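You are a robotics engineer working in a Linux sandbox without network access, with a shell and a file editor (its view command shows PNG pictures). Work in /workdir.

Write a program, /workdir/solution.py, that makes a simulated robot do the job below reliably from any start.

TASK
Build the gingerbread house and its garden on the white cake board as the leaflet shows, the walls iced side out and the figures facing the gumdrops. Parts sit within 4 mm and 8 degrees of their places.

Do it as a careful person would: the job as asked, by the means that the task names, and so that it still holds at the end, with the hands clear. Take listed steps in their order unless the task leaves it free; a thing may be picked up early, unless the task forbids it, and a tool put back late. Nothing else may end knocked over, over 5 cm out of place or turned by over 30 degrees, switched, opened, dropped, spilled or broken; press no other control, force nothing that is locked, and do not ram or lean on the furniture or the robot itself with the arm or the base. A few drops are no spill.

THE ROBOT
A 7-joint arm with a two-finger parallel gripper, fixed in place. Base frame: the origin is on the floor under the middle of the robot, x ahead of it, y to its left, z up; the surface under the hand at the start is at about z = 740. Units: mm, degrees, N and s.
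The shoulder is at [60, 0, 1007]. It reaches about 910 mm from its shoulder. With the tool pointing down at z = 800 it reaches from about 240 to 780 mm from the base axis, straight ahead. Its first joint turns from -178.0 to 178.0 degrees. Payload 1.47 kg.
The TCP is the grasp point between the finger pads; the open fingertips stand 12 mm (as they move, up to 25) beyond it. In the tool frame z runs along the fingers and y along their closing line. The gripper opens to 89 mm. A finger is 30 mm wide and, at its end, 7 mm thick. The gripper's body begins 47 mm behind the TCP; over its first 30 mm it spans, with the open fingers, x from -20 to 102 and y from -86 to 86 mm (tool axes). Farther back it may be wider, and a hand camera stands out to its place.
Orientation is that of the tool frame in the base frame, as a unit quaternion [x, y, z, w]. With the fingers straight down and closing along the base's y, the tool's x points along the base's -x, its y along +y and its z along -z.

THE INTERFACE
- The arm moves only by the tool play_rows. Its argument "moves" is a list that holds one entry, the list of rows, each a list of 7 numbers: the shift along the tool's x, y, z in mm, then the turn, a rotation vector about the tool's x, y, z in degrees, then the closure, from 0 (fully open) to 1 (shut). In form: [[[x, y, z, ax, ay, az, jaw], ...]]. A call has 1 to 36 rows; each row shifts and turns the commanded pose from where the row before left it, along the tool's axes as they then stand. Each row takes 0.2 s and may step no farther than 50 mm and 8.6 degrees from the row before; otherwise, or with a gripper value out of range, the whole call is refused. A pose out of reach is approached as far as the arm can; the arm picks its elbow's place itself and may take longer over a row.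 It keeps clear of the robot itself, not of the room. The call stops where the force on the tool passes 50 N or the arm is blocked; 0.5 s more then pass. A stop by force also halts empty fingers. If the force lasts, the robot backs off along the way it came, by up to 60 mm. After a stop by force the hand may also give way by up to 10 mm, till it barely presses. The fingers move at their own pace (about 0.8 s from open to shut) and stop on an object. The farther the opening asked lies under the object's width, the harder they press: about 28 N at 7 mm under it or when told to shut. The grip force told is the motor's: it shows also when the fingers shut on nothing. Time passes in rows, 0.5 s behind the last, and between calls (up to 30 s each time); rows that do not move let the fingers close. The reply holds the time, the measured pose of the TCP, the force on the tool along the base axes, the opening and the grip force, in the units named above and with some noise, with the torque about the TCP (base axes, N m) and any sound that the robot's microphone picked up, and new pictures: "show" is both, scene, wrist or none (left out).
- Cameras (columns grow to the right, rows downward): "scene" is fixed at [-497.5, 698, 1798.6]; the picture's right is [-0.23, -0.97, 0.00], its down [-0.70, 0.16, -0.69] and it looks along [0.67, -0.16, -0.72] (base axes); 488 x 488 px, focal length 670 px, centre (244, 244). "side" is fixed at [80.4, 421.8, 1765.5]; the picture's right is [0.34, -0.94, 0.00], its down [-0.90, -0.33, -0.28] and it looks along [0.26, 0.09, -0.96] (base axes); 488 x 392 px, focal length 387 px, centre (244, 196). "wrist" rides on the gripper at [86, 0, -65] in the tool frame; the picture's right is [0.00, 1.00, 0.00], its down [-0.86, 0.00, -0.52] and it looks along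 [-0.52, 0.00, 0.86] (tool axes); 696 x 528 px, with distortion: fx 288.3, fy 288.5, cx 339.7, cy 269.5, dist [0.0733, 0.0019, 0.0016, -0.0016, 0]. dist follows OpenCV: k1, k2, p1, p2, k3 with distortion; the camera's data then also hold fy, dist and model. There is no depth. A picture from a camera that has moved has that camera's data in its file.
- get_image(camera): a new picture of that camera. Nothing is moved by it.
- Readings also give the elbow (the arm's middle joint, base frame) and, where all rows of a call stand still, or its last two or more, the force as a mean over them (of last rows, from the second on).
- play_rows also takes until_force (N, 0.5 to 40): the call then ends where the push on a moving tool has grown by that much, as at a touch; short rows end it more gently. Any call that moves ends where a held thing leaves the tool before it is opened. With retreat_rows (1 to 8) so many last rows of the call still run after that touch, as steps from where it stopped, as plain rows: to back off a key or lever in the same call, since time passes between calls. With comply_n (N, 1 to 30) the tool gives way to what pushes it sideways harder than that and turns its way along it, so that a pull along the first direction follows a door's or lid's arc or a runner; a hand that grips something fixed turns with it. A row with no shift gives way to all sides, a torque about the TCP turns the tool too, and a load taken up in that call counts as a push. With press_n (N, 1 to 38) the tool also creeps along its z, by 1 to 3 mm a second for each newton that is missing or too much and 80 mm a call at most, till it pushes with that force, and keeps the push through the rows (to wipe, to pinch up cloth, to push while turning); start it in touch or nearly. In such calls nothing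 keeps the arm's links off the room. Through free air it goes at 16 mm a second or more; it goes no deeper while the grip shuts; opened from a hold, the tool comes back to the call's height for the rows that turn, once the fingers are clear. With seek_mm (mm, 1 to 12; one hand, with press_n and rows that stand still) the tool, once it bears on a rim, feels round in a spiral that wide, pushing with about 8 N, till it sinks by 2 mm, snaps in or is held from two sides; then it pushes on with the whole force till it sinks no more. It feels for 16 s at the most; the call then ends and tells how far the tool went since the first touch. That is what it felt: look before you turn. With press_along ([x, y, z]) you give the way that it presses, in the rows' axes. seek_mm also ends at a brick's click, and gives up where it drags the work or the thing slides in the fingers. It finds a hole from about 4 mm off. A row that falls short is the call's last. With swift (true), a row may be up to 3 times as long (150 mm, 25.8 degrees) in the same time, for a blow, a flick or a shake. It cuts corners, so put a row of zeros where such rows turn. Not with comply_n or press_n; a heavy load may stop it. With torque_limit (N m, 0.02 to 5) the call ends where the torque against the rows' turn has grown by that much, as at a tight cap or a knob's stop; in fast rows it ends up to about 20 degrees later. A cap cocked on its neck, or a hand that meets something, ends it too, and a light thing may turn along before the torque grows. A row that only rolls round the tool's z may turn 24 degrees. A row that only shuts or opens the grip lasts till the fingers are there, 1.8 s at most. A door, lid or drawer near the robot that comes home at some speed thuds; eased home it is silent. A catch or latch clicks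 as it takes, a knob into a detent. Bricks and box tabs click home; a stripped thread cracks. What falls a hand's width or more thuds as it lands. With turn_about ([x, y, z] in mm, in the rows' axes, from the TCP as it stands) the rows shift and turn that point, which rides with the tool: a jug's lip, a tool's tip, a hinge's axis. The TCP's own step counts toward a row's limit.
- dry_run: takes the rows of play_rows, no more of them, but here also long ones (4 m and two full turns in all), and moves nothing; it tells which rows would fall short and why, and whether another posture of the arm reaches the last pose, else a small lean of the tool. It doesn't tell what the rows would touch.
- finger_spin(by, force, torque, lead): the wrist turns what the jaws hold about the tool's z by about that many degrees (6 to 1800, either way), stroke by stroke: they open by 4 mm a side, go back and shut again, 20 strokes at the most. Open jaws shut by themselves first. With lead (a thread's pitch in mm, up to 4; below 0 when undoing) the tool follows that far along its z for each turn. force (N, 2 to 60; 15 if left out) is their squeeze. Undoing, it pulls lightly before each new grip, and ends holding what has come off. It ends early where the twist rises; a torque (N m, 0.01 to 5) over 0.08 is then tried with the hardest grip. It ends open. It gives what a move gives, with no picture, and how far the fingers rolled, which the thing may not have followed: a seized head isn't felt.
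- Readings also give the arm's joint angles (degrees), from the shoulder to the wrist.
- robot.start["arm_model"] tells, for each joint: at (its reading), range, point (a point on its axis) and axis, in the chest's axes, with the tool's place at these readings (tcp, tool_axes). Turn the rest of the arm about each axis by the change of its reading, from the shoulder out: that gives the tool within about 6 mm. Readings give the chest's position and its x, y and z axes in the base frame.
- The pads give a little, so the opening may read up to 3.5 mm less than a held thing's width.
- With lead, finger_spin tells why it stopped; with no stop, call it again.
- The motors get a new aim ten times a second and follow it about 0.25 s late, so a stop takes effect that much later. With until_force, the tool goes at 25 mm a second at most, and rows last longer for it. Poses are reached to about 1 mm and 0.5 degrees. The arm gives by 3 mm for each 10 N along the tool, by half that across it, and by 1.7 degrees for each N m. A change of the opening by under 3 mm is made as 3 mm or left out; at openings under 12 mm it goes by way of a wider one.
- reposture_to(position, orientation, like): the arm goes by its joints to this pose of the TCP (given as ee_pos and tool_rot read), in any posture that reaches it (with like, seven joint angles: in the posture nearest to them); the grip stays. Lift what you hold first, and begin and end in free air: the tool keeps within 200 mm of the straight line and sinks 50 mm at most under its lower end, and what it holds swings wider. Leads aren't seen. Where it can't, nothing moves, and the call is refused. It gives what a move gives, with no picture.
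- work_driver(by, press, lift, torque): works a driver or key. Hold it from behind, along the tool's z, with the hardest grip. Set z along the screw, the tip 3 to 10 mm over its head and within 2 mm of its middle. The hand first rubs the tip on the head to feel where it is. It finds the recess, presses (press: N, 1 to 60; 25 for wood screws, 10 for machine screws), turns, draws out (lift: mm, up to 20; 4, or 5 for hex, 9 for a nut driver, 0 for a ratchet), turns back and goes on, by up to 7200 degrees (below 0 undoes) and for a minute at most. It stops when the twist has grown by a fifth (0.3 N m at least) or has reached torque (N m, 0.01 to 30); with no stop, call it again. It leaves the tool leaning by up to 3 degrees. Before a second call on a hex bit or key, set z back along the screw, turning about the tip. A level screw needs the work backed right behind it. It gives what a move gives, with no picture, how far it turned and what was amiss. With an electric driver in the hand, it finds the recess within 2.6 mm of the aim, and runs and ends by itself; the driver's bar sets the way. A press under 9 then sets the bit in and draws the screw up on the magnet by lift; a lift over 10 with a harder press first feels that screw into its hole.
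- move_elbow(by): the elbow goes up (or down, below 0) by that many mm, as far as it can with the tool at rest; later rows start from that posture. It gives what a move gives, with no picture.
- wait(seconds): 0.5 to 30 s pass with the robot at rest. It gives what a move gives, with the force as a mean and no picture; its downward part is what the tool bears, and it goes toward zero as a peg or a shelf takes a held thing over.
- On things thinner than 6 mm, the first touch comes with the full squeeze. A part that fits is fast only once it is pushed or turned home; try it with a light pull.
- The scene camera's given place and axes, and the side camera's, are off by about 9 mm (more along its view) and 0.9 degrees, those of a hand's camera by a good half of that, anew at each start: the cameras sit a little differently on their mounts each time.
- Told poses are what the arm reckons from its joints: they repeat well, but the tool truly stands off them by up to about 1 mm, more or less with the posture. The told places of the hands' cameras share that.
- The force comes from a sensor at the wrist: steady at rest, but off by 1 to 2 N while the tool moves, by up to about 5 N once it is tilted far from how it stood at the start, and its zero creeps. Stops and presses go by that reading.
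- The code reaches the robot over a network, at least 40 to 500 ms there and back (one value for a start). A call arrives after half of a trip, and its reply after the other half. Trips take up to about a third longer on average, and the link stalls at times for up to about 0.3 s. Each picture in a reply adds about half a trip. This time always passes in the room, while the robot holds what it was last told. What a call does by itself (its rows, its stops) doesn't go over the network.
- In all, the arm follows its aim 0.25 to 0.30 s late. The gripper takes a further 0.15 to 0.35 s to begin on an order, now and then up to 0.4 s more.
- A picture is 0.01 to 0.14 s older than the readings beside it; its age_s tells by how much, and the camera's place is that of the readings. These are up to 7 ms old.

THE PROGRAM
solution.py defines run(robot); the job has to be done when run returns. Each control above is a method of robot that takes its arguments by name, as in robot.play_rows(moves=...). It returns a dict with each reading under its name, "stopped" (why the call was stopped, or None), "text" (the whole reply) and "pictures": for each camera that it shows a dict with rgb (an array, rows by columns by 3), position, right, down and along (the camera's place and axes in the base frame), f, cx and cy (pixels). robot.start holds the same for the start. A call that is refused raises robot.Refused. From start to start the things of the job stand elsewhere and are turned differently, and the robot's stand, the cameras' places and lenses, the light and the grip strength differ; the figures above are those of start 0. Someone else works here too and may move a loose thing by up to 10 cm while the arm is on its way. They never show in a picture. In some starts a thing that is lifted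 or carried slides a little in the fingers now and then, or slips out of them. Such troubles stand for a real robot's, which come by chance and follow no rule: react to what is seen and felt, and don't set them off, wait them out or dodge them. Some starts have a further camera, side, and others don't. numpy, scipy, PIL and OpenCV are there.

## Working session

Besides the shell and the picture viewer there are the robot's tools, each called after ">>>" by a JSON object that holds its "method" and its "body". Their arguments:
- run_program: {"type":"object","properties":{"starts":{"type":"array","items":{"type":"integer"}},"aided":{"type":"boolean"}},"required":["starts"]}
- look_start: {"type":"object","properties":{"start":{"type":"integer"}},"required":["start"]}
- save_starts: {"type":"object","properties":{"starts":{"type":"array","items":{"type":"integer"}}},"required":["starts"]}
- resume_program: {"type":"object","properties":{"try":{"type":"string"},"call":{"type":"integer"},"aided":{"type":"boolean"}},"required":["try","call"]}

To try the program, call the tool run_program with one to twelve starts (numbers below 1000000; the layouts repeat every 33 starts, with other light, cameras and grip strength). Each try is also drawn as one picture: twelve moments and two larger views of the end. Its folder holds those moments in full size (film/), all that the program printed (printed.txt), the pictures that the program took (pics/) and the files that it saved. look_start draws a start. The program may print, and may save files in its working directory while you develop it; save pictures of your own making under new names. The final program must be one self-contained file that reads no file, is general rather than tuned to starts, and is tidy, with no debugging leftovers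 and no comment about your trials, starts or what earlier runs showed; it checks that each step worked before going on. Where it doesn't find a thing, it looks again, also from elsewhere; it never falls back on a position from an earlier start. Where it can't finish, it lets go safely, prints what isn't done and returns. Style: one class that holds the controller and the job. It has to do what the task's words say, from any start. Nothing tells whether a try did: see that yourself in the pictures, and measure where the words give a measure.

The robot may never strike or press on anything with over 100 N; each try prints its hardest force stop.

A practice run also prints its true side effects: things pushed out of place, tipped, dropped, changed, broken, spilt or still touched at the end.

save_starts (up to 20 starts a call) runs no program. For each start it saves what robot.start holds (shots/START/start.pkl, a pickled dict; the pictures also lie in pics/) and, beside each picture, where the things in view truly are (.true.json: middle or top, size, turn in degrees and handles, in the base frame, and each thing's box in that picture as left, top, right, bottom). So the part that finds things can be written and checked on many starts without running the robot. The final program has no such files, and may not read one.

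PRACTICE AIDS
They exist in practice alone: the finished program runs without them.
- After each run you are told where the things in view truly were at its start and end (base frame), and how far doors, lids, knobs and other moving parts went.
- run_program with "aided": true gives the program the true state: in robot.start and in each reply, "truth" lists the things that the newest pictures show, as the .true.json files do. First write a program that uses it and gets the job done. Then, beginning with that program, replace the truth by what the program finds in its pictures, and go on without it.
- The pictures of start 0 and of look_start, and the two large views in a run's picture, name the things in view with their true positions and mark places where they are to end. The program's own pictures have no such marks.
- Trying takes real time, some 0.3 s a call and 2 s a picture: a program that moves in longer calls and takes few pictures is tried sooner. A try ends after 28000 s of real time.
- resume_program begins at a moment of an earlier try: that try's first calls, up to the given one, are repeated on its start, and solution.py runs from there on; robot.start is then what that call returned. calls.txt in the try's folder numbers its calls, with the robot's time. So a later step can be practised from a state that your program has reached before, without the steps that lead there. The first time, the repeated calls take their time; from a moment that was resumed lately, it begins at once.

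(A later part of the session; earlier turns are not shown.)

```bash
cd /workdir && cat src/a_core.py
```

```text
"""Builds the gingerbread house and its garden on the cake board, as the leaflet shows.

Every thing on the table has a small solid model. The models are fitted to the edges in the hand
camera's pictures, and they tell what is hidden from view and where the hand may go.
Poses are 4 x 4 matrices. Units: mm, degrees, N.
"""
import contextlib
import functools
import itertools
import math
from types import SimpleNamespace as Record

import cv2
import numpy as np
from numpy.linalg import inv, norm
from scipy.spatial import ConvexHull
from scipy.spatial.transform import Rotation

UP = np.array([0.0, 0.0, 1.0])
FLAT = (9, 9, 0, 0, 0, 5)      # the slack of a fit for a thing that lies flat


# ---------------------------------------------------------------- poses

def pose(x=0.0, y=0.0, z=0.0, rx=0.0, ry=0.0, rz=0.0):
    """The pose with this shift and this rotation vector."""
    T = np.eye(4)
    T[:3, :3] = cv2.Rodrigues(np.radians([rx, ry, rz], dtype=float))[0]
    T[:3, 3] = x, y, z
    return T


def spin(T):
    """The rotation vector of a pose."""
    return np.degrees(Rotation.from_matrix(T[:3, :3]).as_rotvec())


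def at(point, T):
    """The pose T, brought to this point without turning it."""
    T = T.copy()
    T[:3, 3] = point
    return T


def about(point, T):
    """The turn T, made about this point."""
    return pose(*point) @ T @ pose(*np.negative(point))


def carry(T, points):
    return np.asarray(points) @ T[:3, :3].T + T[:3, 3]


def unit(v):
    return v / np.sqrt((v * v).sum(axis=-1, keepdims=True) + 1e-18)


def cross(a, b):
    """The cross product of two single vectors; much quicker than numpy's."""
    return np.array([a[1] * b[2] - a[2] * b[1], a[2] * b[0] - a[0] * b[2], a[0] * b[1] - a[1] * b[0]])


def angle(a, b):
    return math.degrees(math.atan2(math.hypot(*cross(a, b)), np.dot(a, b)))


def swing(a, b):
    """The shortest turn that takes the direction a to the direction b."""
    return pose(0, 0, 0, *(unit(cross(a, b)) * angle(a, b)))


def bearing(v):
    return np.degrees(np.arctan2(v[1], v[0]))


def wrap(degrees):
    return (degrees + 180) % 360 - 180


def downward(side, pitch=0.0, roll=0.0):
    """Fingers down with the camera toward the bearing `side`; pitch raises the camera."""
    return pose(rz=side) @ pose(rx=180) @ pose(ry=pitch) @ pose(rx=roll)


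def level(T):
    """The pose T, set upright."""
    return at(T[:3, 3], swing(T[:3, 2], UP) @ T)


# ---------------------------------------------------------------- shapes
# An edge sample is five vectors: point, tangent, outward direction, and the two faces' normals.

def samples(starts, ends, outward, first, second, spacing):
    rows = []
    for a, b, *rest in zip(*(np.reshape(v, (-1, 3)) for v in (starts, ends, outward, first, second))):
        count = max(1, int(norm(b - a) / spacing))
        rows += [[a + (b - a) * (k + 0.5) / count, unit(b - a), *rest] for k in range(count)]
    return np.array(rows)


def loft(rings, spacing=2.0):
    """The edge samples of a solid given as a stack of counter-clockwise rings."""
    ahead = np.roll(rings, -1, axis=1)
    sides = unit(np.cross((ahead - rings)[:-1] + (ahead - rings)[1:], rings[1:] - rings[:-1]))
    cap = np.broadcast_to(unit(rings[-1].mean(0) - rings[0].mean(0)), rings[:1].shape)
    faces = np.concatenate([-cap, sides, cap])
    return np.concatenate([samples(a, b, unit(m + n), m, n, spacing) for a, b, m, n in (
        (rings, ahead, faces[:-1], faces[1:]), (rings[:-1], rings[1:], np.roll(sides, 1, axis=1), sides))])


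def rim(outline, sign=1, spacing=4.0):
    """The edge samples of a top face's outline (of a hole in it with sign -1): they always show."""
    ahead = np.roll(outline, -1, axis=0)
    up = np.broadcast_to(UP, outline.shape)
    return samples(outline, ahead, sign * unit(np.cross(ahead - outline, UP)), up, -up, spacing)


def rectangle(x, y, width, depth, z=0.0):
    return np.array([(x + i * width / 2, y + j * depth / 2, z) for i, j in ((-1, -1), (1, -1), (1, 1), (-1, 1))])


def circle(x, y, radius, z=0.0, count=28):
    a = np.arange(count) * 2 * np.pi / count
    return np.stack([x + radius * np.cos(a), y + radius * np.sin(a), np.full(count, z)], axis=1)


def block(width, depth, bottom, top, x=0.0, y=0.0):
    return np.array([rectangle(x, y, width, depth, z) for z in (bottom, top)])


def lathe(*profile):
    return np.array([circle(0, 0, radius, z) for radius, z in profile])


def cutout(*half):
    """A symmetric biscuit that stands in the x-z plane with its iced side toward -y."""
    outline = list(half) + [(-x, z) for x, z in reversed(half) if x > 0.01]
    return np.array([[(x, y, z) for x, z in outline] for y in (3.5, -3.5)], dtype=float)


def arc(x, z, radius, first, last):
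    return [(x + radius * np.cos(a), z + radius * np.sin(a)) for a in np.radians(np.arange(first, last + 1, 15))]


def planes(points):
    """The faces of the convex hull, as rows (normal, offset)."""
    faces = ConvexHull(np.reshape(points, (-1, 3))).equations
    return faces[np.unique(faces.round(3) + 0.0, axis=0, return_index=True)[1]]


def shape(kind, paint, solids, edges=None):
    corners = np.concatenate([s.reshape(-1, 3) for s in solids])
    middle = (corners.min(0) + corners.max(0)) / 2
    return Record(kind=kind, paint=paint, solids=solids, corners=corners, middle=middle,
                  radius=norm(corners - middle, axis=1).max(),
                  hulls=[planes(s[:, ::2] if s.shape[1] == 28 else s) for s in solids],
                  edges=np.concatenate([loft(s) for s in solids]) if edges is None else edges)


def base(paint, width, depth, holes=(), extras=()):
    """A 16 mm plate with its origin in the middle of its top face."""
    edges = np.concatenate([rim(rectangle(0, 0, width, depth)), *holes])
    return shape("base", paint, [block(width, depth, -16, 0), *extras], edges)


def biscuit(*half):
    return shape("biscuit", "ginger", [cutout(*half)])


def mirrored(*places):
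    return [(sign * x, y) for x, y in places for sign in (-1, 1)]


BOARD = base("white", 260, 220, [
    rim(rectangle(0, 40, 111, 108), -1, 3), rim(rectangle(0, 40, 95, 92), 1, 3),
    *(rim(rectangle(x, y, 27, 8), -1, 2.5) for x, y in mirrored((103, 25), (92, -50))),
    *(rim(circle(x, y, 6.45, count=16), -1) for x, y in mirrored((36, -52), (110, 88))),
    *(rim(circle(x, -90, 10.2, count=16), -1) for x in range(-100, 101, 50))])
RACK = base("wood", 250, 270)
TRAY = base("wood", 250, 270, extras=[block(10, 24, 0, 12, x, -71) for x in (-80, 0)])
LEAFLET_FACE = np.array([(-210, 0, 0), (210, 0, 0), (210, 158, 253), (-210, 158, 253)], dtype=float)
LEAFLET = shape("leaflet", "wood", [np.array([LEAFLET_FACE, LEAFLET_FACE * (1, 0, 0) + (0, 160, 0)])],
                rim(LEAFLET_FACE, spacing=6.0))
GABLE = biscuit((55, 0), (55, 49.5), (69.1, 58.5), (75.1, 64.7), (70.1, 69.1), (63.9, 62), (0, 116.3))
WALL = biscuit((45, 0), (45, 66))
TREE = biscuit((13, 0), (13, 19), (23, 19), (23, 20.5), (11.8, 38.6), (17.9, 38.6), (17.9, 40), (7.7, 56.4), (11.8, 56.4),
               (11.8, 58), (0.7, 78.8))
MAN = biscuit((13, 0), (13, 13), (17.7, 14.2), (17.7, 21), (9.6, 35.3), (21.2, 35.3), (22.7, 36.8), (22.7, 43.8), (7.7, 47.8),
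              *arc(0, 56.7, 10.8, -45, 90))
SNOWMAN = biscuit((13, 0), (13, 13.6), *arc(0, 28.9, 19.9, -30, 60), *arc(0, 55.9, 13, -45, 90))
SLAB = shape("slab", "ginger", [block(128, 82, 0, 6), lathe((11, 6), (11, 20), (6, 23))], loft(block(128, 82, 0, 6)))
POST = shape("post", "candy", [lathe((5.2, 0), (6, 1), (6, 59), (5.2, 60))])
RIDGE = shape("ridge", "candy", [lathe((5.2, -60), (6, -59), (6, 59), (5.2, 60))[..., [2, 0, 1]]])
GUMDROP = shape("gumdrop", None, [lathe((8.5, -9.5), (9.5, -8), (9.2, 1.5), (7.8, 7), (5.5, 10.5))])
SCALLOPS = np.array([(x, y - 10 * abs(np.sin(np.pi * x / 20)), 6.7) for x in range(-60, 61, 2) for y in (-22, -5, 12, 29)])

# Colours as (log red/green, log blue/green), with the board taken as white.
PAINTS = {"ginger": (0.56, -0.8), "red": (1.05, -0.06), "yellow": (0.17, -1.2), "green": (-0.7, -0.63),
          "orange": (0.6, -0.92), "purple": (0.45, 0.7)}

# The leaflet's steps: each part's name and shape, the stand and seat that hold it, and its place on the board.
PEAK = pose(0, 40, 106.3)
STEPS = [
    ("door gable", GABLE, "rack", pose(-42, 35, -10), pose(0, -10, -10)),
    ("back gable", GABLE, "rack", pose(-42, 105, -10), pose(0, 90, -10, rz=180)),
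    ("left wall", WALL, "rack", pose(64, -35, -10), pose(-51.5, 40, -10, rz=-90)),
    ("right wall", WALL, "rack", pose(-64, -35, -10), pose(51.5, 40, -10, rz=90)),
    ("right roof slab", SLAB, None, None, PEAK @ pose(rz=90) @ pose(rx=40) @ pose(y=-42.8)),
    ("left roof slab", SLAB, None, None, PEAK @ pose(rz=-90) @ pose(rx=40) @ pose(y=-42.8)),
    ("ridge stick", RIDGE, "tray", pose(-40, -71, 12), PEAK @ pose(z=6.5, rz=90)),
    ("back left post", POST, "tray", pose(95, -39, -11), pose(-110, 88, -10)),
    ("back right post", POST, "tray", pose(95, 9, -11), pose(110, 88, -10)),
    ("front left post", POST, "tray", pose(95, 57, -11), pose(-36, -52, -10)),
    ("front right post", POST, "tray", pose(95, 105, -11), pose(36, -52, -10)),
    ("left tree", TREE, "rack", pose(92, 35, -10), pose(-103, 25, -10)),
    ("right tree", TREE, "rack", pose(92, 105, -10), pose(103, 25, -10)),
    ("man", MAN, "rack", pose(50, -100, -10), pose(-92, -50, -10)),
    ("snowman", SNOWMAN, "rack", pose(-50, -100, -10), pose(92, -50, -10)),
    *((f"{colour} gumdrop", GUMDROP, None, None, pose(50 * k - 100, -90, 6.5))
      for k, colour in enumerate(("red", "yellow", "green", "orange", "purple")))]

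# For each kind of part: its width, the opening that holds it softly, the least grip force that will do,
# the opening on the way to it, the slack of its fit, and the least score of a fit that shows it is there.
# Openings under 6 mm bring the full squeeze, which snaps gingerbread.
HANDLING = {
    "biscuit": Record(width=7, squeeze=6.02, firm=2.2, opening=20, slack=(4, 4, 2, 3, 0.4, 2), sure=0.38),
    "slab": Record(width=22, squeeze=19.2, firm=4.0, opening=34, slack=(6, 6, 4, 4, 4, 6), sure=0.38),
    "ridge": Record(width=12, squeeze=9.7, firm=4.0, opening=22, slack=(6, 6, 2, 0, 2, 5), sure=0.3),
    "post": Record(width=12, squeeze=9.7, firm=4.0, opening=23, slack=(4, 4, 2, 2, 2, 0), sure=0.16),
    "gumdrop": Record(width=18.5, squeeze=16.2, firm=3.0, opening=27, slack=(4, 4, 4, 25, 25, 0), sure=0.38)}

# The hand's pitch and its shift off a gumdrop: a pitched finger takes it with its lower corner.
GUMDROP_HOLDS = [*((0, shift) for shift in (0, -4, 4, -7, 7, -10, 10)), (-30, -10), (-30, -6), (-15, -10), (-15, -5),
                 (15, 5), (15, 10), (30, 6), (30, 10), (45, 8), (45, 11), (60, 10)]


# ---------------------------------------------------------------- the hand

OPEN = 88.8
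LENS = np.array([86.0, 0.0, -65.0])


def fingertip(gap):
    """How far the fingertips stand beyond the tool point at this opening."""
    return 12 - 42.04 + np.sqrt(55.0 ** 2 - (35.465 - (OPEN - gap) / 2) ** 2)


def skin(corners, spacing):
    """Points all over the convex hull of these corners."""
    points = []
    for a, b, c in corners[ConvexHull(corners).simplices]:
        n = int(max(norm(a - b), norm(b - c), norm(c - a)) / spacing) + 1
        i, j = np.triu_indices(n + 1)
        points.append(a + np.outer(i, b - a) / n + np.outer(j - i, c - a) / n)
    points = np.concatenate(points)
    keep = np.unique(np.round(points / spacing * 1.3), axis=0, return_index=True)[1]
    return np.concatenate([corners, points[keep]])


@functools.lru_cache(maxsize=None)
def gripper(gap):
    """The hand at this opening, in the tool frame: the fingers' hulls, and points (x, y, z, slack) on all of it."""
    pad, tip = gap / 2, fingertip(gap)
    finger = [(pad, tip), (pad + 7, tip), (pad + 35, tip - 57), (pad + 30, tip - 70), (pad, tip - 50)]
    links = [(pad + 4, tip - 42), (pad + 36, tip - 58), (pad + 34, tip - 70), (48, -92), (12, -76)]
    near = [np.array([(x, sign * y, z) for y, z in outline for x in (-half, half)])
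            for outline, half in ((finger, 16), (links, 20)) for sign in (-1, 1)]
    far = [np.concatenate([rectangle(0, 0, 44, 60, -52), *block(76, 104, -160, -95)]),
           block(30, 36, -128, -86, x=-48), block(32, 44, -108, -68, x=94),
           np.concatenate([rectangle(35, 0, 4, 30, -115), rectangle(35, 0, 4, 30, -135), *block(4, 30, -108, -90, x=85)]),
           lathe((48, -300), (48, -160))]
    points = [np.insert(skin(s.reshape(-1, 3), spacing), 3, slack, axis=1)
              for solids, spacing, slack in ((near[:2], 4, 0), (near[2:], 7, 2), (far[:4], 10, 4), (far[4:], 25, 10))
              for s in solids]
    return Record(hulls=[planes(s) for s in near + far[:1]], points=np.concatenate(points))


# ---------------------------------------------------------------- pictures

def project(view, points):
    """Pixels of these points; those behind the camera land far outside the picture."""
    c = (points - view.pose[:3, 3]) @ view.pose[:3, :3]
    depth = np.maximum(c[..., 2], 1e-3)
    x, y = np.clip(c[..., 0] / depth, -4, 4), np.clip(c[..., 1] / depth, -4, 4)
    k1, k2, p1, p2, k3 = view.dist
    r = x * x + y * y
    gain = 1 + r * (k1 + r * (k2 + r * k3))
    u = x * gain + 2 * p1 * x * y + p2 * (r + 2 * x * x)
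    v = y * gain + p1 * (r + 2 * y * y) + 2 * p2 * x * y
    return np.stack([u * view.lens[0, 0] + view.lens[0, 2], v * view.lens[1, 1] + view.lens[1, 2]], axis=-1)


def rays(view, pixels):
    flat = cv2.undistortPoints(np.reshape(pixels, (-1, 1, 2)).astype(float), view.lens, view.dist)[:, 0]
    return unit(np.insert(flat, 2, 1, axis=1) @ view.pose[:3, :3].T)


def read(view, pixels):
    """The colours at a 2-d array of pixels."""
    return cv2.remap(view.rgb, pixels.astype(np.float32), None, cv2.INTER_CUBIC, borderMode=cv2.BORDER_REPLICATE)


def framed(view, pixels, border=6):
    height, width = view.rgb.shape[:2]
    return np.all((pixels > border) & (pixels < (width - border, height - border)), axis=-1)


def chroma(rgb):
    logs = np.log(np.maximum(rgb, 0) + 6)
    return logs[..., ::2] - logs[..., 1:2]


def likeness(rgb, paint):
    """A measure that is higher on a thing of this paint than on what is around it."""
    if paint in ("white", "wood"):
        return np.log(np.maximum(rgb[..., 2 if paint == "white" else 0], 0) + 6)
    if paint == "candy":
        return np.minimum(chroma(rgb) @ (0.5, 1.5), 0.25)
    a, b = unit(np.array(PAINTS[paint]))
    return np.minimum(chroma(rgb) @ (a, b), norm(PAINTS[paint])) - 1.5 * abs(chroma(rgb) @ (-b, a))


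def crosses(starts, ends, faces):
    """Whether each line from a start to its end runs through the convex solid."""
    a = starts @ faces[:, :3].T + faces[:, 3]
    b = ends @ faces[:, :3].T + faces[:, 3]
    share = a / np.where(a == b, 1e-9, a - b)
    enters = np.where(a > 0, np.where(b < 0, share, 2), 0).max(axis=-1)
    leaves = np.where(b > 0, np.where(a < 0, share, -1), 1).min(axis=-1)
    return enters < leaves


def outline(edges, T, view):
    """The edge samples that make up the outline of a thing at the pose T in this view."""
    sight = carry(inv(T), view.pose[:3, 3]) - edges[:, 0]
    return edges[np.sum(sight * edges[:, 3], axis=1) * np.sum(sight * edges[:, 4], axis=1) < 0]


def stencil(view, solids, T):
    """The pixels that these solids cover at the pose T."""
    mask = np.zeros(view.rgb.shape[:2], np.uint8)
    for rings in solids:
        rings = np.round(8 * project(view, carry(T, rings))).astype(np.int32)
        ahead = np.roll(rings, -1, axis=1)
        for face in [rings[0], rings[-1], *np.stack([rings[:-1], ahead[:-1], ahead[1:], rings[1:]], axis=2).reshape(-1, 4, 2)]:
            cv2.fillPoly(mask, [face], 1, shift=3)
    return mask


def trace(view, edges, T):
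    """The pixel of each edge sample, and the outward normal of its edge in the picture."""
    pixels, ahead, away = (project(view, carry(T, edges[:, 0] + 0.2 * edges[:, k] * bool(k))) for k in range(3))
    normal = unit(ahead - pixels)[:, ::-1] * (1, -1)
    return pixels, normal * np.where(np.sum(normal * (away - pixels), axis=1) < 0, -1, 1)[:, None]


def find_edges(view, pixels, normal, paint, reach):
    """Looks up to `reach` pixels along each normal for the edge of a thing: gives its offset and its contrast."""
    along = normal[:, ::-1] * (1, -1)
    steps = np.arange(-reach - 2.5, reach + 2.6, 0.5)
    line = pixels[:, None] + steps[:, None] * normal[:, None]
    colours = np.mean([read(view, line + side * along[:, None]) for side in (-1, 0, 1)], axis=0)
    tone = likeness(colours, paint)
    drop = (tone[:, :-10] + tone[:, 2:-8] - tone[:, 8:-2] - tone[:, 10:]) / 2
    slope = norm(colours[:, 5:-3] - colours[:, 3:-5], axis=2)
    left, top, right = slope[:, :-2], slope[:, 1:-1], slope[:, 2:]
    merit = np.clip(drop, 0, 0.6) * np.sqrt(top) * ((top >= left) & (top > right))
    index = np.arange(len(pixels)), np.argmax(merit * np.exp(-0.5 * (steps[5:-5] / reach) ** 2), axis=1)
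    fraction = 0.25 * (left - right)[index] / np.minimum((left + right - 2 * top)[index], -1e-6)
    return steps[5:-5][index[1]] + fraction, drop[index] * (merit[index] > 0)


def misfit(found, view, T):
    """How many pixels each edge sample of a thing at the pose T lies off the edge that was found for it."""
    return np.sum((project(view, carry(T, found.points)) - found.pixels) * found.normal, axis=1)


def adjust(errors, x, slack, scale):
    """Robust least squares for x, whose entries are held near zero by the standard deviations `slack`."""
    x = x.copy()
    free = np.flatnonzero(slack)
    r = errors(x)
    J = np.stack([(errors(x + 0.02 * np.eye(len(x))[i]) - r) / 0.02 for i in free], axis=1)
    prior, step = 1 / np.square(slack)[free], np.zeros(len(free))
    for width in (2 * scale, scale, scale, scale):
        weights = 0.5 / (1 + ((r + J @ step) / width) ** 2) / max(1.0, width)
        step = -np.linalg.solve((J.T * weights) @ J + np.diag(prior), (J.T * weights) @ r + prior * x[free])
    x[free] += step
    return x


def cheapest(options, surcharge, usual=0.0):
    """The best of the (cost, option) pairs once each has had its surcharge added; (inf, None) if none will do.

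    The search ends where an option would need less than the usual surcharge to win."""
    best, least = None, np.inf
    for cost, option in sorted(options, key=lambda pair: pair[0]):
        if cost + usual >= least:
            break
        total = cost + surcharge(option)
        if total < least:
            best, least = option, total
    return least, best


def leg(start, end, twist, step=40.0, turn=7.5):
    """The poses from start to end; the hand rolls by `twist` on the way."""
    lean, other = (spin(swing(-UP, T[:3, 2])) for T in (start, end))
    first = side_of(start)
    count = int(max(norm((end - start)[:3, 3]) / step, np.hypot(twist, norm(other - lean)) / turn)) + 1
    return [pose(*(start + t * (end - start))[:3, 3], *(lean + t * (other - lean))) @ downward(first + t * twist)
            for t in np.arange(1, count + 1) / count]


def side_of(T):
    """The bearing of the hand's camera, with the hand's lean taken out."""
    return bearing((swing(T[:3, 2], -UP) @ T)[:3, 0])


def blobs(view, paint, mask=0):
    """The patches of this paint in a picture: middle pixel, area and how round each is."""
    tone = likeness(cv2.GaussianBlur(view.rgb, (0, 0), 0.8), paint)
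    patch = ((tone > 0.62 * norm(PAINTS[paint])) & (mask == 0)).astype(np.uint8)
    found = []
    for contour in cv2.findContours(cv2.morphologyEx(patch, cv2.MORPH_OPEN, np.ones((3, 3))),
                                    cv2.RETR_EXTERNAL, cv2.CHAIN_APPROX_NONE)[0]:
        m = cv2.moments(cv2.convexHull(contour))
        if m["m00"] > 20:
            found.append((np.array([m["m10"], m["m01"]]) / m["m00"], m["m00"],
                          cv2.contourArea(contour) / (np.pi * cv2.minEnclosingCircle(contour)[1] ** 2)))
    return found


def meeting_point(lines, near):
    """The point nearest to the lines (origin, direction); `near` settles what they leave open."""
    across = [np.eye(3) - np.outer(direction, direction) for _, direction in lines]
    return np.linalg.solve(sum(across) + 0.01 * np.eye(3), sum(M @ line[0] for M, line in zip(across, lines)) + 0.01 * near)
```

```bash
cd /workdir && cat src/b_ctl.py
```

```text
class Builder:
    """The controller and the job."""

    def __init__(self, robot):
        self.robot = robot
        self.shoulder = np.add(robot.start["chest position"], robot.start["arm_model"]["point"][1])
        self.table = 740.0
        self.floor = self.table + 275      # the hand stays above this; it is lowered once the table is mapped
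        self.lens_error = np.eye(4)        # the hand camera's true pose within its told pose
        self.gains = {}                    # each camera's white balance
        self.things = []
        self.held = self.hold = None       # the thing in the fingers, and its pose in the tool frame
        self.gap = OPEN                    # the opening asked for
        self.tray_pulls = 0
        self.trouble = "none"
        self.note(robot.start)
        self.aim = self.tool               # the commanded pose
        self.board = self.add("board", BOARD)
        self.rack = self.add("rack", RACK)
        self.tray = self.add("tray", TRAY)
        self.leaflet = self.add("leaflet", LEAFLET)
        self.parts = [self.add(*step) for step in STEPS]

    # ------------------------------------------------------------ the model of the table

    def add(self, name, form, stand=None, seat=None, goal=None):
        thing = Record(name=name, shape=form, kind=form.kind, paint=form.paint or name.split()[0], pose=None,
                       on=stand and getattr(self, stand), seat=seat, goal=goal, done=False, misses=0)
        self.things.append(thing)
        return thing

    def put(self, thing, T):
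        """Sets the pose of a thing (None: unknown); what stands on it goes along."""
        for other in self.things:
            if other.on is thing and T is not None and (thing.pose is None or other.pose is not None):
                self.put(other, T @ (other.seat if thing.pose is None else inv(thing.pose) @ other.pose))
        thing.pose = T
        if T is not None:
            corners = carry(T, thing.shape.corners)
            thing.low, thing.high = corners.min(0), corners.max(0)
            thing.hulls = [faces @ inv(T) for faces in thing.shape.hulls]

    def known(self, *but):
        return [t for t in self.things if t.pose is not None and not any(t is other for other in but)]

    @staticmethod
    def middle(thing):
        return carry(thing.pose, thing.shape.middle)

    def hidden(self, points, eye, thing=None, view=None):
        """Which points are out of sight from the eye, or seen against something of the thing's own paint."""
        out = np.zeros(len(points), bool)
        beyond = points + 150 * unit(points - eye)
        for other in self.known(thing):
            alike = thing is not None and other.paint == thing.paint != "wood"
            margin = -1.0 if other.kind == "base" else 1.5
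            for faces in other.hulls:
                out |= crosses(beyond if alike else points, eye, faces - (0, 0, 0, margin))
        if view is not None:
            back = inv(view.tool)
            for faces in gripper(round(view.gap)).hulls:
                out |= crosses(points, eye, faces @ back - (0, 0, 0, 1.5))
        return out

    def clearance(self, T, gap, but=(), load=None):
        """The least distance (up to 25 mm) from the hand and its load to the things on the table."""
        points = gripper(round(gap)).points
        if load is not None:
            points = np.concatenate([points, np.insert(load, 3, 0, axis=1)])
        arm = self.posture(T)
        slack = np.append(points[:, 3], [60] * 5)
        points = np.concatenate([carry(T, points[:, :3]), np.linspace(arm.wrist, arm.elbow, 5)])
        least = min(25.0, np.min(points[:, 2] - slack) - self.floor)
        low, high = (points - slack[:, None]).T.copy(), (points + slack[:, None]).T.copy()
        for thing in self.known(self.held, *but):
            near = np.all((low < thing.high[:, None] + least) & (high > thing.low[:, None] - least), axis=0)
            if near.any():
                for faces in thing.hulls:
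                    least = min(least, np.min((points[near] @ faces[:, :3].T + faces[:, 3]).max(1) - slack[near]))
        return least

    # ------------------------------------------------------------ the arm

    def posture(self, T):
        """The arm's shape for this tool pose, with the elbow up."""
        z = T[:3, 2]
        hub = T[:3, 3] - 247 * z - self.shoulder
        level_axis = unit(cross(UP, hub))
        forearm = unit(hub) + 0.3 * cross(level_axis, unit(hub))
        for _ in range(3):
            offset = unit(forearm - (forearm @ z) * z)
            wrist = hub - 76 * offset
            span = norm(wrist)
            along = wrist / span
            below = unit(along * along[2] - UP)
            dip = np.arccos(min(1.0, (span ** 2 + 351.2 ** 2 - 297.7 ** 2) / (2 * 351.2 * span)))
            forearm = np.cos(dip + 0.2225) * along + np.sin(dip + 0.2225) * below
        return Record(span=span, bend=angle(forearm, z), roll=angle(cross(forearm, z), level_axis),
                      twist=angle(offset, T[:3, 0]), wrist=self.shoulder + wrist,
                      elbow=self.shoulder + wrist - 351.2 * (np.cos(dip) * along + np.sin(dip) * below))

    def strain(self, T):
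        """The cost of a tool pose: zero where it is easy for the arm, infinite where the arm can't take it."""
        arm = self.posture(T)
        excess = ((arm.span - 600) / 42, (230 - arm.span) / 70, (35 - arm.bend) / 23, (arm.bend - 125) / 30,
                  (arm.roll - 55) / 45, (arm.twist - 120) / 42, (abs(self.twist(T)) - 125) / 40)
        return np.inf if max(excess) > 1 else 2 * sum(max(0, e) ** 2 for e in excess)

    def twist(self, T):
        """How far the hand is rolled from the middle of the last joint's range."""
        twist = wrap(side_of(T) - bearing(T[:3, 3] - 247 * T[:3, 2] - self.shoulder))
        if T is self.aim:
            return wrap(twist + self.reply["joint angles"][6]) - self.reply["joint angles"][6]
        return twist

    def path(self, waypoints, step=40.0, turn=7.5):
        poses, start = [], self.aim
        for end in waypoints:
            roll = self.twist(end) - self.twist(start)
            poses += leg(start, end, roll + wrap(side_of(end) - side_of(start) - roll), step, turn)
            start = end
        return poses

    def note(self, reply):
        self.reply = reply
        self.shots += "wrist" in (reply.get("pictures") or {})  #D
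        self.tool = pose(*reply["ee_pos"], *Rotation.from_quat(reply["tool_rot"]).as_rotvec(degrees=True))
        if self.held is not None:
            self.put(self.held, self.tool @ self.hold)

    def play(self, poses, show="none", **options):
        """Runs through the poses. Gives False where a wanted touch ended the move early.

        The robot rounds each row, so the rows are rounded here and each makes up for the one before."""
        for first in range(0, len(poses), 36):
            rows, aims = [], [self.aim]
            for T in poses[first:first + 36]:
                step = inv(aims[-1]) @ T
                rows.append([*step[:3, 3].round(1).tolist(), *spin(step).round(2).tolist(), float(1 - self.gap / OPEN)])
                aims.append(aims[-1] @ pose(*rows[-1][:6]))
            self.note(self.robot.play_rows(moves=[rows], show=show if first + 36 >= len(poses) else "none", **options))
            self.calls += 1  #D
            self.aim, stopped = aims[-1], self.reply["stopped"]
            self.watch()  #D
            if self.held is not None and self.reply["grip_force"] < 0.5:
                self.log("LOST", stopped, self.extra(), self.reply["finger_gap"], self.reply["grip_force"])  #D
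                self.aim, self.held = self.tool, None
                raise RuntimeError("it slipped out of the fingers")
            if stopped or "out of reach" in self.reply["text"]:
                self.aim = self.tool
                if "until_force" not in options or not stopped: self.log("STOP", stopped, self.extra())  #D
                if stopped and "until_force" in options:
                    return False
                raise RuntimeError(f"a move was cut short: {stopped or 'out of reach'}")
            if self.extra(): self.log("TEXT", self.extra())  #D
        error = inv(self.aim) @ self.tool
        if norm(error[:3, 3]) > 2.5: self.log("OFF", error[:3, 3], spin(error), self.reply["joint angles"])  #D
        if not any(rows[-1][:6]):
            self.aim = self.aim @ pose(*(0.25 * error[:3, 3]), *(0.25 * spin(error)))
        return True

    def move(self, *waypoints, step=40.0, rest=1, **options):
        poses = self.path(waypoints, step)
        return self.play(poses + poses[-1:] * rest, **options)

    def within_reach(self, T):
        """The pose, drawn toward the robot as far as the arm needs."""
        for _ in range(30):
            if self.posture(T).span < 630:
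                break
            T = pose(*(10 * unit((self.shoulder - T[:3, 3]) * (1, 1, 0)))) @ T
        return T

    def route(self, goal, **options):
        """Goes to the goal by the lowest way that stays clear of everything."""
        load = None if self.held is None else carry(self.hold, self.held.shape.edges[::3, 0])
        wanted = min(20.0, *(self.clearance(T, self.gap, load=load) - 0.5 for T in (self.aim, goal)))
        top = max(self.aim[2, 3], goal[2, 3])
        best, widest = None, -np.inf
        for rise in (None, 0, 30, 60, 100, 150, 200, 250):
            way = [goal] if rise is None else [self.within_reach(at((*T[:2, 3], top + rise), T))
                                               for T in (self.aim, goal)] + [goal]
            room = 0.0
            for T in self.path(way, 15.0):
                ends = min(norm((T - end)[:3, 3]) for end in (self.aim, goal))
                clearance = self.clearance(T, self.gap, load=load)
                blocked = clearance < min(wanted, 2.0) - 0.5 or self.posture(T).span > 644
                room = -np.inf if blocked else min(room, clearance - min(20.0, wanted + ends / 6))
                if room <= widest:
                    break
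            if room > widest:
                best, widest = way, room
            if room == 0:
                break
        if widest < 0: self.log("tight way", widest, wanted)  #D
        if best is None:
            raise RuntimeError("there is no clear way")
        self.move(*best, **options)

    def overhead(self):
        """A pose high above the hand's present place."""
        return self.within_reach(at((*self.aim[:2, 3], max(self.aim[2, 3], self.floor + 45, self.table + 300)), self.aim))

    def travel(self, goal, **options):
        """Takes the route to the goal. Rows wind the shoulder round by and by, so it is first unwound where needed."""
        joints, far = self.reply["joint angles"], norm((goal - self.aim)[:3, 3]) > 120
        if abs(joints[0]) > 160 or abs(joints[2]) > (80 if not far else 65 if joints[1] > -10 else 35):
            above = self.overhead()
            if abs(joints[0]) < 170:
                self.route(above)
            self.log("unwind", self.reply["joint angles"])  #D
            joints = self.reply["joint angles"]
            like = [bearing(self.posture(above).wrist - self.shoulder), 0, 0, joints[3], 0, 70, -self.twist(above)]
            self.note(self.robot.reposture_to(position=above[:3, 3].tolist(), like=[float(joint) for joint in like],
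                                              orientation=Rotation.from_matrix(above[:3, :3]).as_quat().tolist()))
            self.log("unwound", self.reply["joint angles"], self.extra())  #D
            self.aim = self.tool
        self.route(goal, **options)

    def set_gap(self, gap):
        self.gap = gap
        self.play([self.aim])

    # ------------------------------------------------------------ seeing

    def view(self, camera, picture):
        told = np.eye(4)
        u, _, v = np.linalg.svd(np.transpose([picture["right"], picture["down"], picture["along"]]))
        told[:3, :3], told[:3, 3] = u @ v, picture["position"]
        lens = np.array([[picture["f"], 0, picture["cx"]], [0, picture.get("fy", picture["f"]), picture["cy"]], [0, 0, 1]])
        return Record(camera=camera, told=told, pose=told @ self.lens_error if camera == "wrist" else told,
                      number=self.shots - 1 if camera == "wrist" else 0,  #D
                      lens=lens, dist=np.array(picture.get("dist", np.zeros(5)), float), tool=self.tool,
                      gap=self.reply["finger_gap"],
                      rgb=(picture["rgb"] * self.gains.get(camera, 1.0)).astype(np.float32))

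    def view_from(self, T):
        self.travel(T, rest=2, show="wrist")
        return self.latest()

    def latest(self):
        return self.view("wrist", self.reply["pictures"]["wrist"])

    def look(self, point, distance, toward=UP, like=None, earlier=(), thing=None):
        """A picture of the point from about this distance and direction, and from elsewhere than the earlier views."""
        like = self.aim if like is None else like
        spots = [(u, v) for u in (0, -0.35, 0.35, -0.7, 0.7) for v in (-0.15, -0.45)]
        sights = unit(np.array([(-0.52 - 0.855 * v, u, 0.855 - 0.52 * v) for u, v in spots]))
        size = np.degrees(np.arctan2(thing.shape.radius, distance)) if thing else 0
        spill = [max(0, size + np.degrees(np.arctan(max(abs(u) * 0.8, -v))) - 40) / 4 for u, v in spots]
        options = []
        for R in [like] + [downward(side, *lean) for side in range(0, 360, 30)
                           for lean in ((0, 0), (20, 0), (35, 0), (-15, 0), (10, 25), (10, -25))]:
            turning = norm(spin(inv(like) @ R)) / 70
            for (u, v), outside, sight in zip(spots, spill, sights @ R[:3, :3].T):
                cost = turning + 2 * u * u + abs(v) + outside + angle(-sight, toward) / 12
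                cost += sum(max(0, 35 - angle(sight, point - view.pose[:3, 3])) / 8 for view in earlier)
                options += [(cost + 2.5 * (far - 1), at(point - sight * distance * far - R[:3, :3] @ LENS, R))
                            for far in (1, 1.3, 1.7, 2.3)]

        def surcharge(T):
            strain = self.strain(T)
            if strain == np.inf or self.clearance(T, self.gap) < 16:
                return np.inf
            blocked = self.hidden(np.array([point + UP]), carry(T, LENS), thing)[0]
            return 2 * strain + max(0, self.posture(T).roll - 25) / 20 + 4 * blocked

        _, best = cheapest(options, surcharge)
        if best is None:
            raise RuntimeError("there is no place to look from")
        return self.view_from(best)

    def match(self, thing, T, view, reach):
        """The thing's visible edge samples, and where the picture shows them."""
        edges = outline(thing.shape.edges, T, view)
        pixels, normal = trace(view, edges, T)
        seen = framed(view, pixels) & ~self.hidden(carry(T, edges[:, 0]), view.pose[:3, 3], thing, view)
        if thing.kind == "biscuit":
            columns, rows = np.round(pixels + 2.5 * normal)[seen].astype(int).T
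            seen[seen] = stencil(view, thing.shape.solids, T)[rows, columns] == 0
        if thing.kind == "base":
            # A plate's rim is passed over where the foot of its side lies close enough to be taken for it.
            side = np.sum((project(view, carry(T, edges[:, 0] - 16 * UP)) - pixels) * normal, axis=1)
            seen &= (side < 0.4) | (side > reach + 2)
        if not seen.any():
            return None
        points, pixels, normal = edges[seen, 0], pixels[seen], normal[seen]
        offset, contrast = find_edges(view, pixels, normal, thing.paint, reach)
        good = contrast > 0.08
        return Record(view=view, points=points[good], normal=normal[good], count=len(points),
                      pixels=(pixels + normal * offset[:, None])[good], hits=np.sum(good / (1 + offset ** 4)))

    def fit(self, thing, views, slack, start=None, reach=6, axes=None):
        """Fits a thing to the views, within the slack along and about the given axes (else its own).

        Gives its pose and the share of its visible outline that lies on edges in the pictures."""
        start = thing.pose if start is None else start
        axes = start if axes is None else axes
        within, x, score = inv(axes) @ start, np.zeros(6), 0.0
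        for reach in (reach, reach // 2 + 1, min(reach, 3), 2, 2):
            found = [m for view in views if (m := self.match(thing, axes @ pose(*x) @ within, view, reach))]
            if sum(len(m.points) for m in found) < 10:
                return start, 0.0
            score = sum(m.hits for m in found) / (sum(m.count for m in found) + 5)
            x = adjust(lambda x: np.concatenate([misfit(m, m.view, axes @ pose(*x) @ within) for m in found]),
                       x, np.array(slack, float), reach / 5)
        self.draw(thing, axes @ pose(*x) @ within, found, x, score)  #D
        return axes @ pose(*x) @ within, score

    def sweep(self, thing, views, around, radius, turns, step):
        """Tries every shift within the radius and each of these turns about the vertical; gives the best poses."""
        inner = int(radius / step)
        outer = inner + int(norm(thing.shape.corners, axis=1).max() / step) + 2
        ground = around[:2, 3] + step * np.moveaxis(np.mgrid[-outer:outer + 1, -outer:outer + 1], 0, 2)

        @functools.lru_cache(maxsize=None)
        def slopes(number, height):
            pixels = project(views[number], np.insert(ground, 2, height, axis=2))
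            tone = cv2.GaussianBlur(likeness(read(views[number], pixels), thing.paint).astype(np.float32), (0, 0), 0.8)
            slope = np.array(np.gradient(tone))
            return slope / (norm(slope, axis=0) + 0.05) * framed(views[number], pixels, 2)

        results = []
        for turn in turns:
            T = at(around[:3, 3], pose(rz=turn) @ around)
            total, count = np.zeros((2 * inner + 1, 2 * inner + 1), np.float32), 0
            for number, view in enumerate(views):
                edges = outline(thing.shape.edges, T, view)
                edges = edges[::len(edges) // 130 + 1]
                points = carry(T, edges[:, 0])
                normals = np.cross(points - view.pose[:3, 3], edges[:, 1] @ T[:3, :3].T)
                normals = unit(normals[:, :2] * np.sum(normals * (edges[:, 2] @ T[:3, :3].T), axis=1)[:, None])
                cells = np.round((points[:, :2] - around[:2, 3]) / step).astype(int) + outer
                for (i, j), height, (a, b) in zip(cells, points[:, 2], normals.astype(np.float32)):
                    slope = slopes(number, 2 * round(height / 2))[:, i - inner:i + inner + 1, j - inner:j + inner + 1]
                    total -= a * slope[0] + b * slope[1]
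                count += len(edges)
            best = np.unravel_index(np.argmax(total), total.shape)
            results.append((total.max() / count, pose(*(np.subtract(best, inner) * step)) @ T))
        return [T for _, T in sorted(results, key=lambda result: -result[0])]

    def search(self, thing, views, around, radius, turns, step, slack=FLAT):
        """Sweeps for a thing and fits the likeliest poses. Gives the best pose and its score."""
        return max((self.fit(thing, views, slack, T) for T in self.sweep(thing, views, around, radius, turns, step)[:3]),
                   key=lambda result: result[1])

    # ------------------------------------------------------------ the survey

    def find_board(self):
        """Finds the board in the fixed cameras' pictures, else by panning the hand camera over the table."""
        ahead = pose(*(self.shoulder[:2] + (380, 0)), self.table + 16)
        guesses = [self.search(self.board, [self.view(camera, picture)], ahead, 620, range(0, 360, 3), 5)
                   for camera, picture in self.robot.start["pictures"].items()]
        self.log("guesses", [(T[:2, 3], round(bearing(T[:3, 0])), round(s, 2)) for T, s in guesses])  #D
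        places = [T[:3, 3] for T, _ in sorted(guesses, key=lambda guess: -guess[1])]
        places += [carry(pose(rz=turn), ahead[:3, 3]) for turn in (0, 45, -45, 90, -90)]
        twist = self.twist(self.aim)
        above = (*self.aim[:2, 3], max(self.aim[2, 3], self.floor + 45))
        self.move(self.within_reach(at(above, pose(rz=np.clip(twist, -90, 90) - twist) @ self.aim)))
        for place in places:
            view = self.look(place, 380, like=downward(bearing(place - self.shoulder), 15))
            T, score = self.search(self.board, [view], pose(*place), 250, range(0, 360, 3), 4, (9, 9, 9, 1, 1, 5))
            self.log("board", T[:3, 3], bearing(T[:3, 0]), score)  #D
            if score > 0.55:
                self.put(self.board, T)
                return view
        raise RuntimeError("the board was not found")

    def find_stands(self, views):
        """Finds the leaflet behind the board, the rack to its left and the tray to its right."""
        for thing, place, seen in ((self.leaflet, (175, 170, -16), (175, 190, 0)),
                                   (self.tray, (290, -20, 0), (290, -20, 0)), (self.rack, (-290, -20, 0), (-290, -20, 0))):
            around, own = level(self.board.pose) @ pose(*place), []
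            for attempt in range(4):
                own.append(self.look(carry(self.board.pose, seen), 380, earlier=own))
                T, score = self.search(thing, views + own, around, 150, np.arange(-25, 26, 2), 4, (9, 9, 4, 0, 0, 5))
                self.log(thing.name, (inv(self.board.pose) @ T)[:3, 3], bearing((inv(self.board.pose) @ T)[:3, 0]), score)  #D
                if score > 0.4:
                    break
            else:
                raise RuntimeError(f"the {thing.name} was not found")
            self.put(thing, T)
            views = views + own
        return views

    def calibrate(self, far_views):
        """Finds how the hand camera truly sits, from these views of the board and from close ones all round."""
        centre = self.board.pose[:3, 3]
        out = bearing(centre - self.shoulder)
        views = list(far_views)
        for side, pitch, distance in ((115, 0, 215), (60, 30, 190), (10, -10, 240), (-50, 25, 190), (-115, 0, 215),
                                      (-90, 30, 200)):
            like = downward(out + side, pitch)
            views.append(self.look(centre, distance, toward=like[:3, :3] @ (0.39, 0, -0.92), like=like))
        start, x = level(self.board.pose), np.zeros(12)

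        def seen(view, x):
            return Record(**{**vars(view), "pose": view.told @ pose(*x[6:])})

        for reach in (12, 8, 5, 3, 2, 2):
            found = [m for view in views if (m := self.match(self.board, start @ pose(*x[:6]), seen(view, x), reach))]
            x = adjust(lambda x: np.concatenate([misfit(m, seen(m.view, x), start @ pose(*x[:6])) for m in found]),
                       x, np.array((9, 9, 9, 0, 0, 3, 6, 6, 6, 1, 1, 1.0)), reach / 5)
        self.log("calibration", x, [round(m.hits / m.count, 2) for m in found])  #D
        if sum(m.hits for m in found) < 0.6 * sum(m.count for m in found):
            raise RuntimeError("the board is not where it was")
        self.lens_error = pose(*x[6:])
        self.put(self.board, start @ pose(*x[:6]))
        self.floor = self.table = self.board.pose[2, 3] - 16
        top = carry(self.board.pose, np.insert(np.mgrid[-120:121:8, -100:101:8].reshape(2, -1).T, 2, 0, axis=1))
        white = np.median(np.concatenate([read(view, project(seen(view, x), top)[None])[0] for view in views[-6:]]), axis=0)
        self.gains["wrist"] = white[1] / white
        self.log("white", white, self.board.pose[:3, 3], bearing(self.board.pose[:3, 0]))  #D
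        far_views = [seen(view, x) for view in far_views]
        for thing, height in ((self.leaflet, 0), (self.rack, 16), (self.tray, 16)):
            start = at((*thing.pose[:2, 3], self.table + height), level(thing.pose))
            self.put(thing, self.fit(thing, far_views, (9, 9, 1, 0, 0, 3), start, 8)[0])
```

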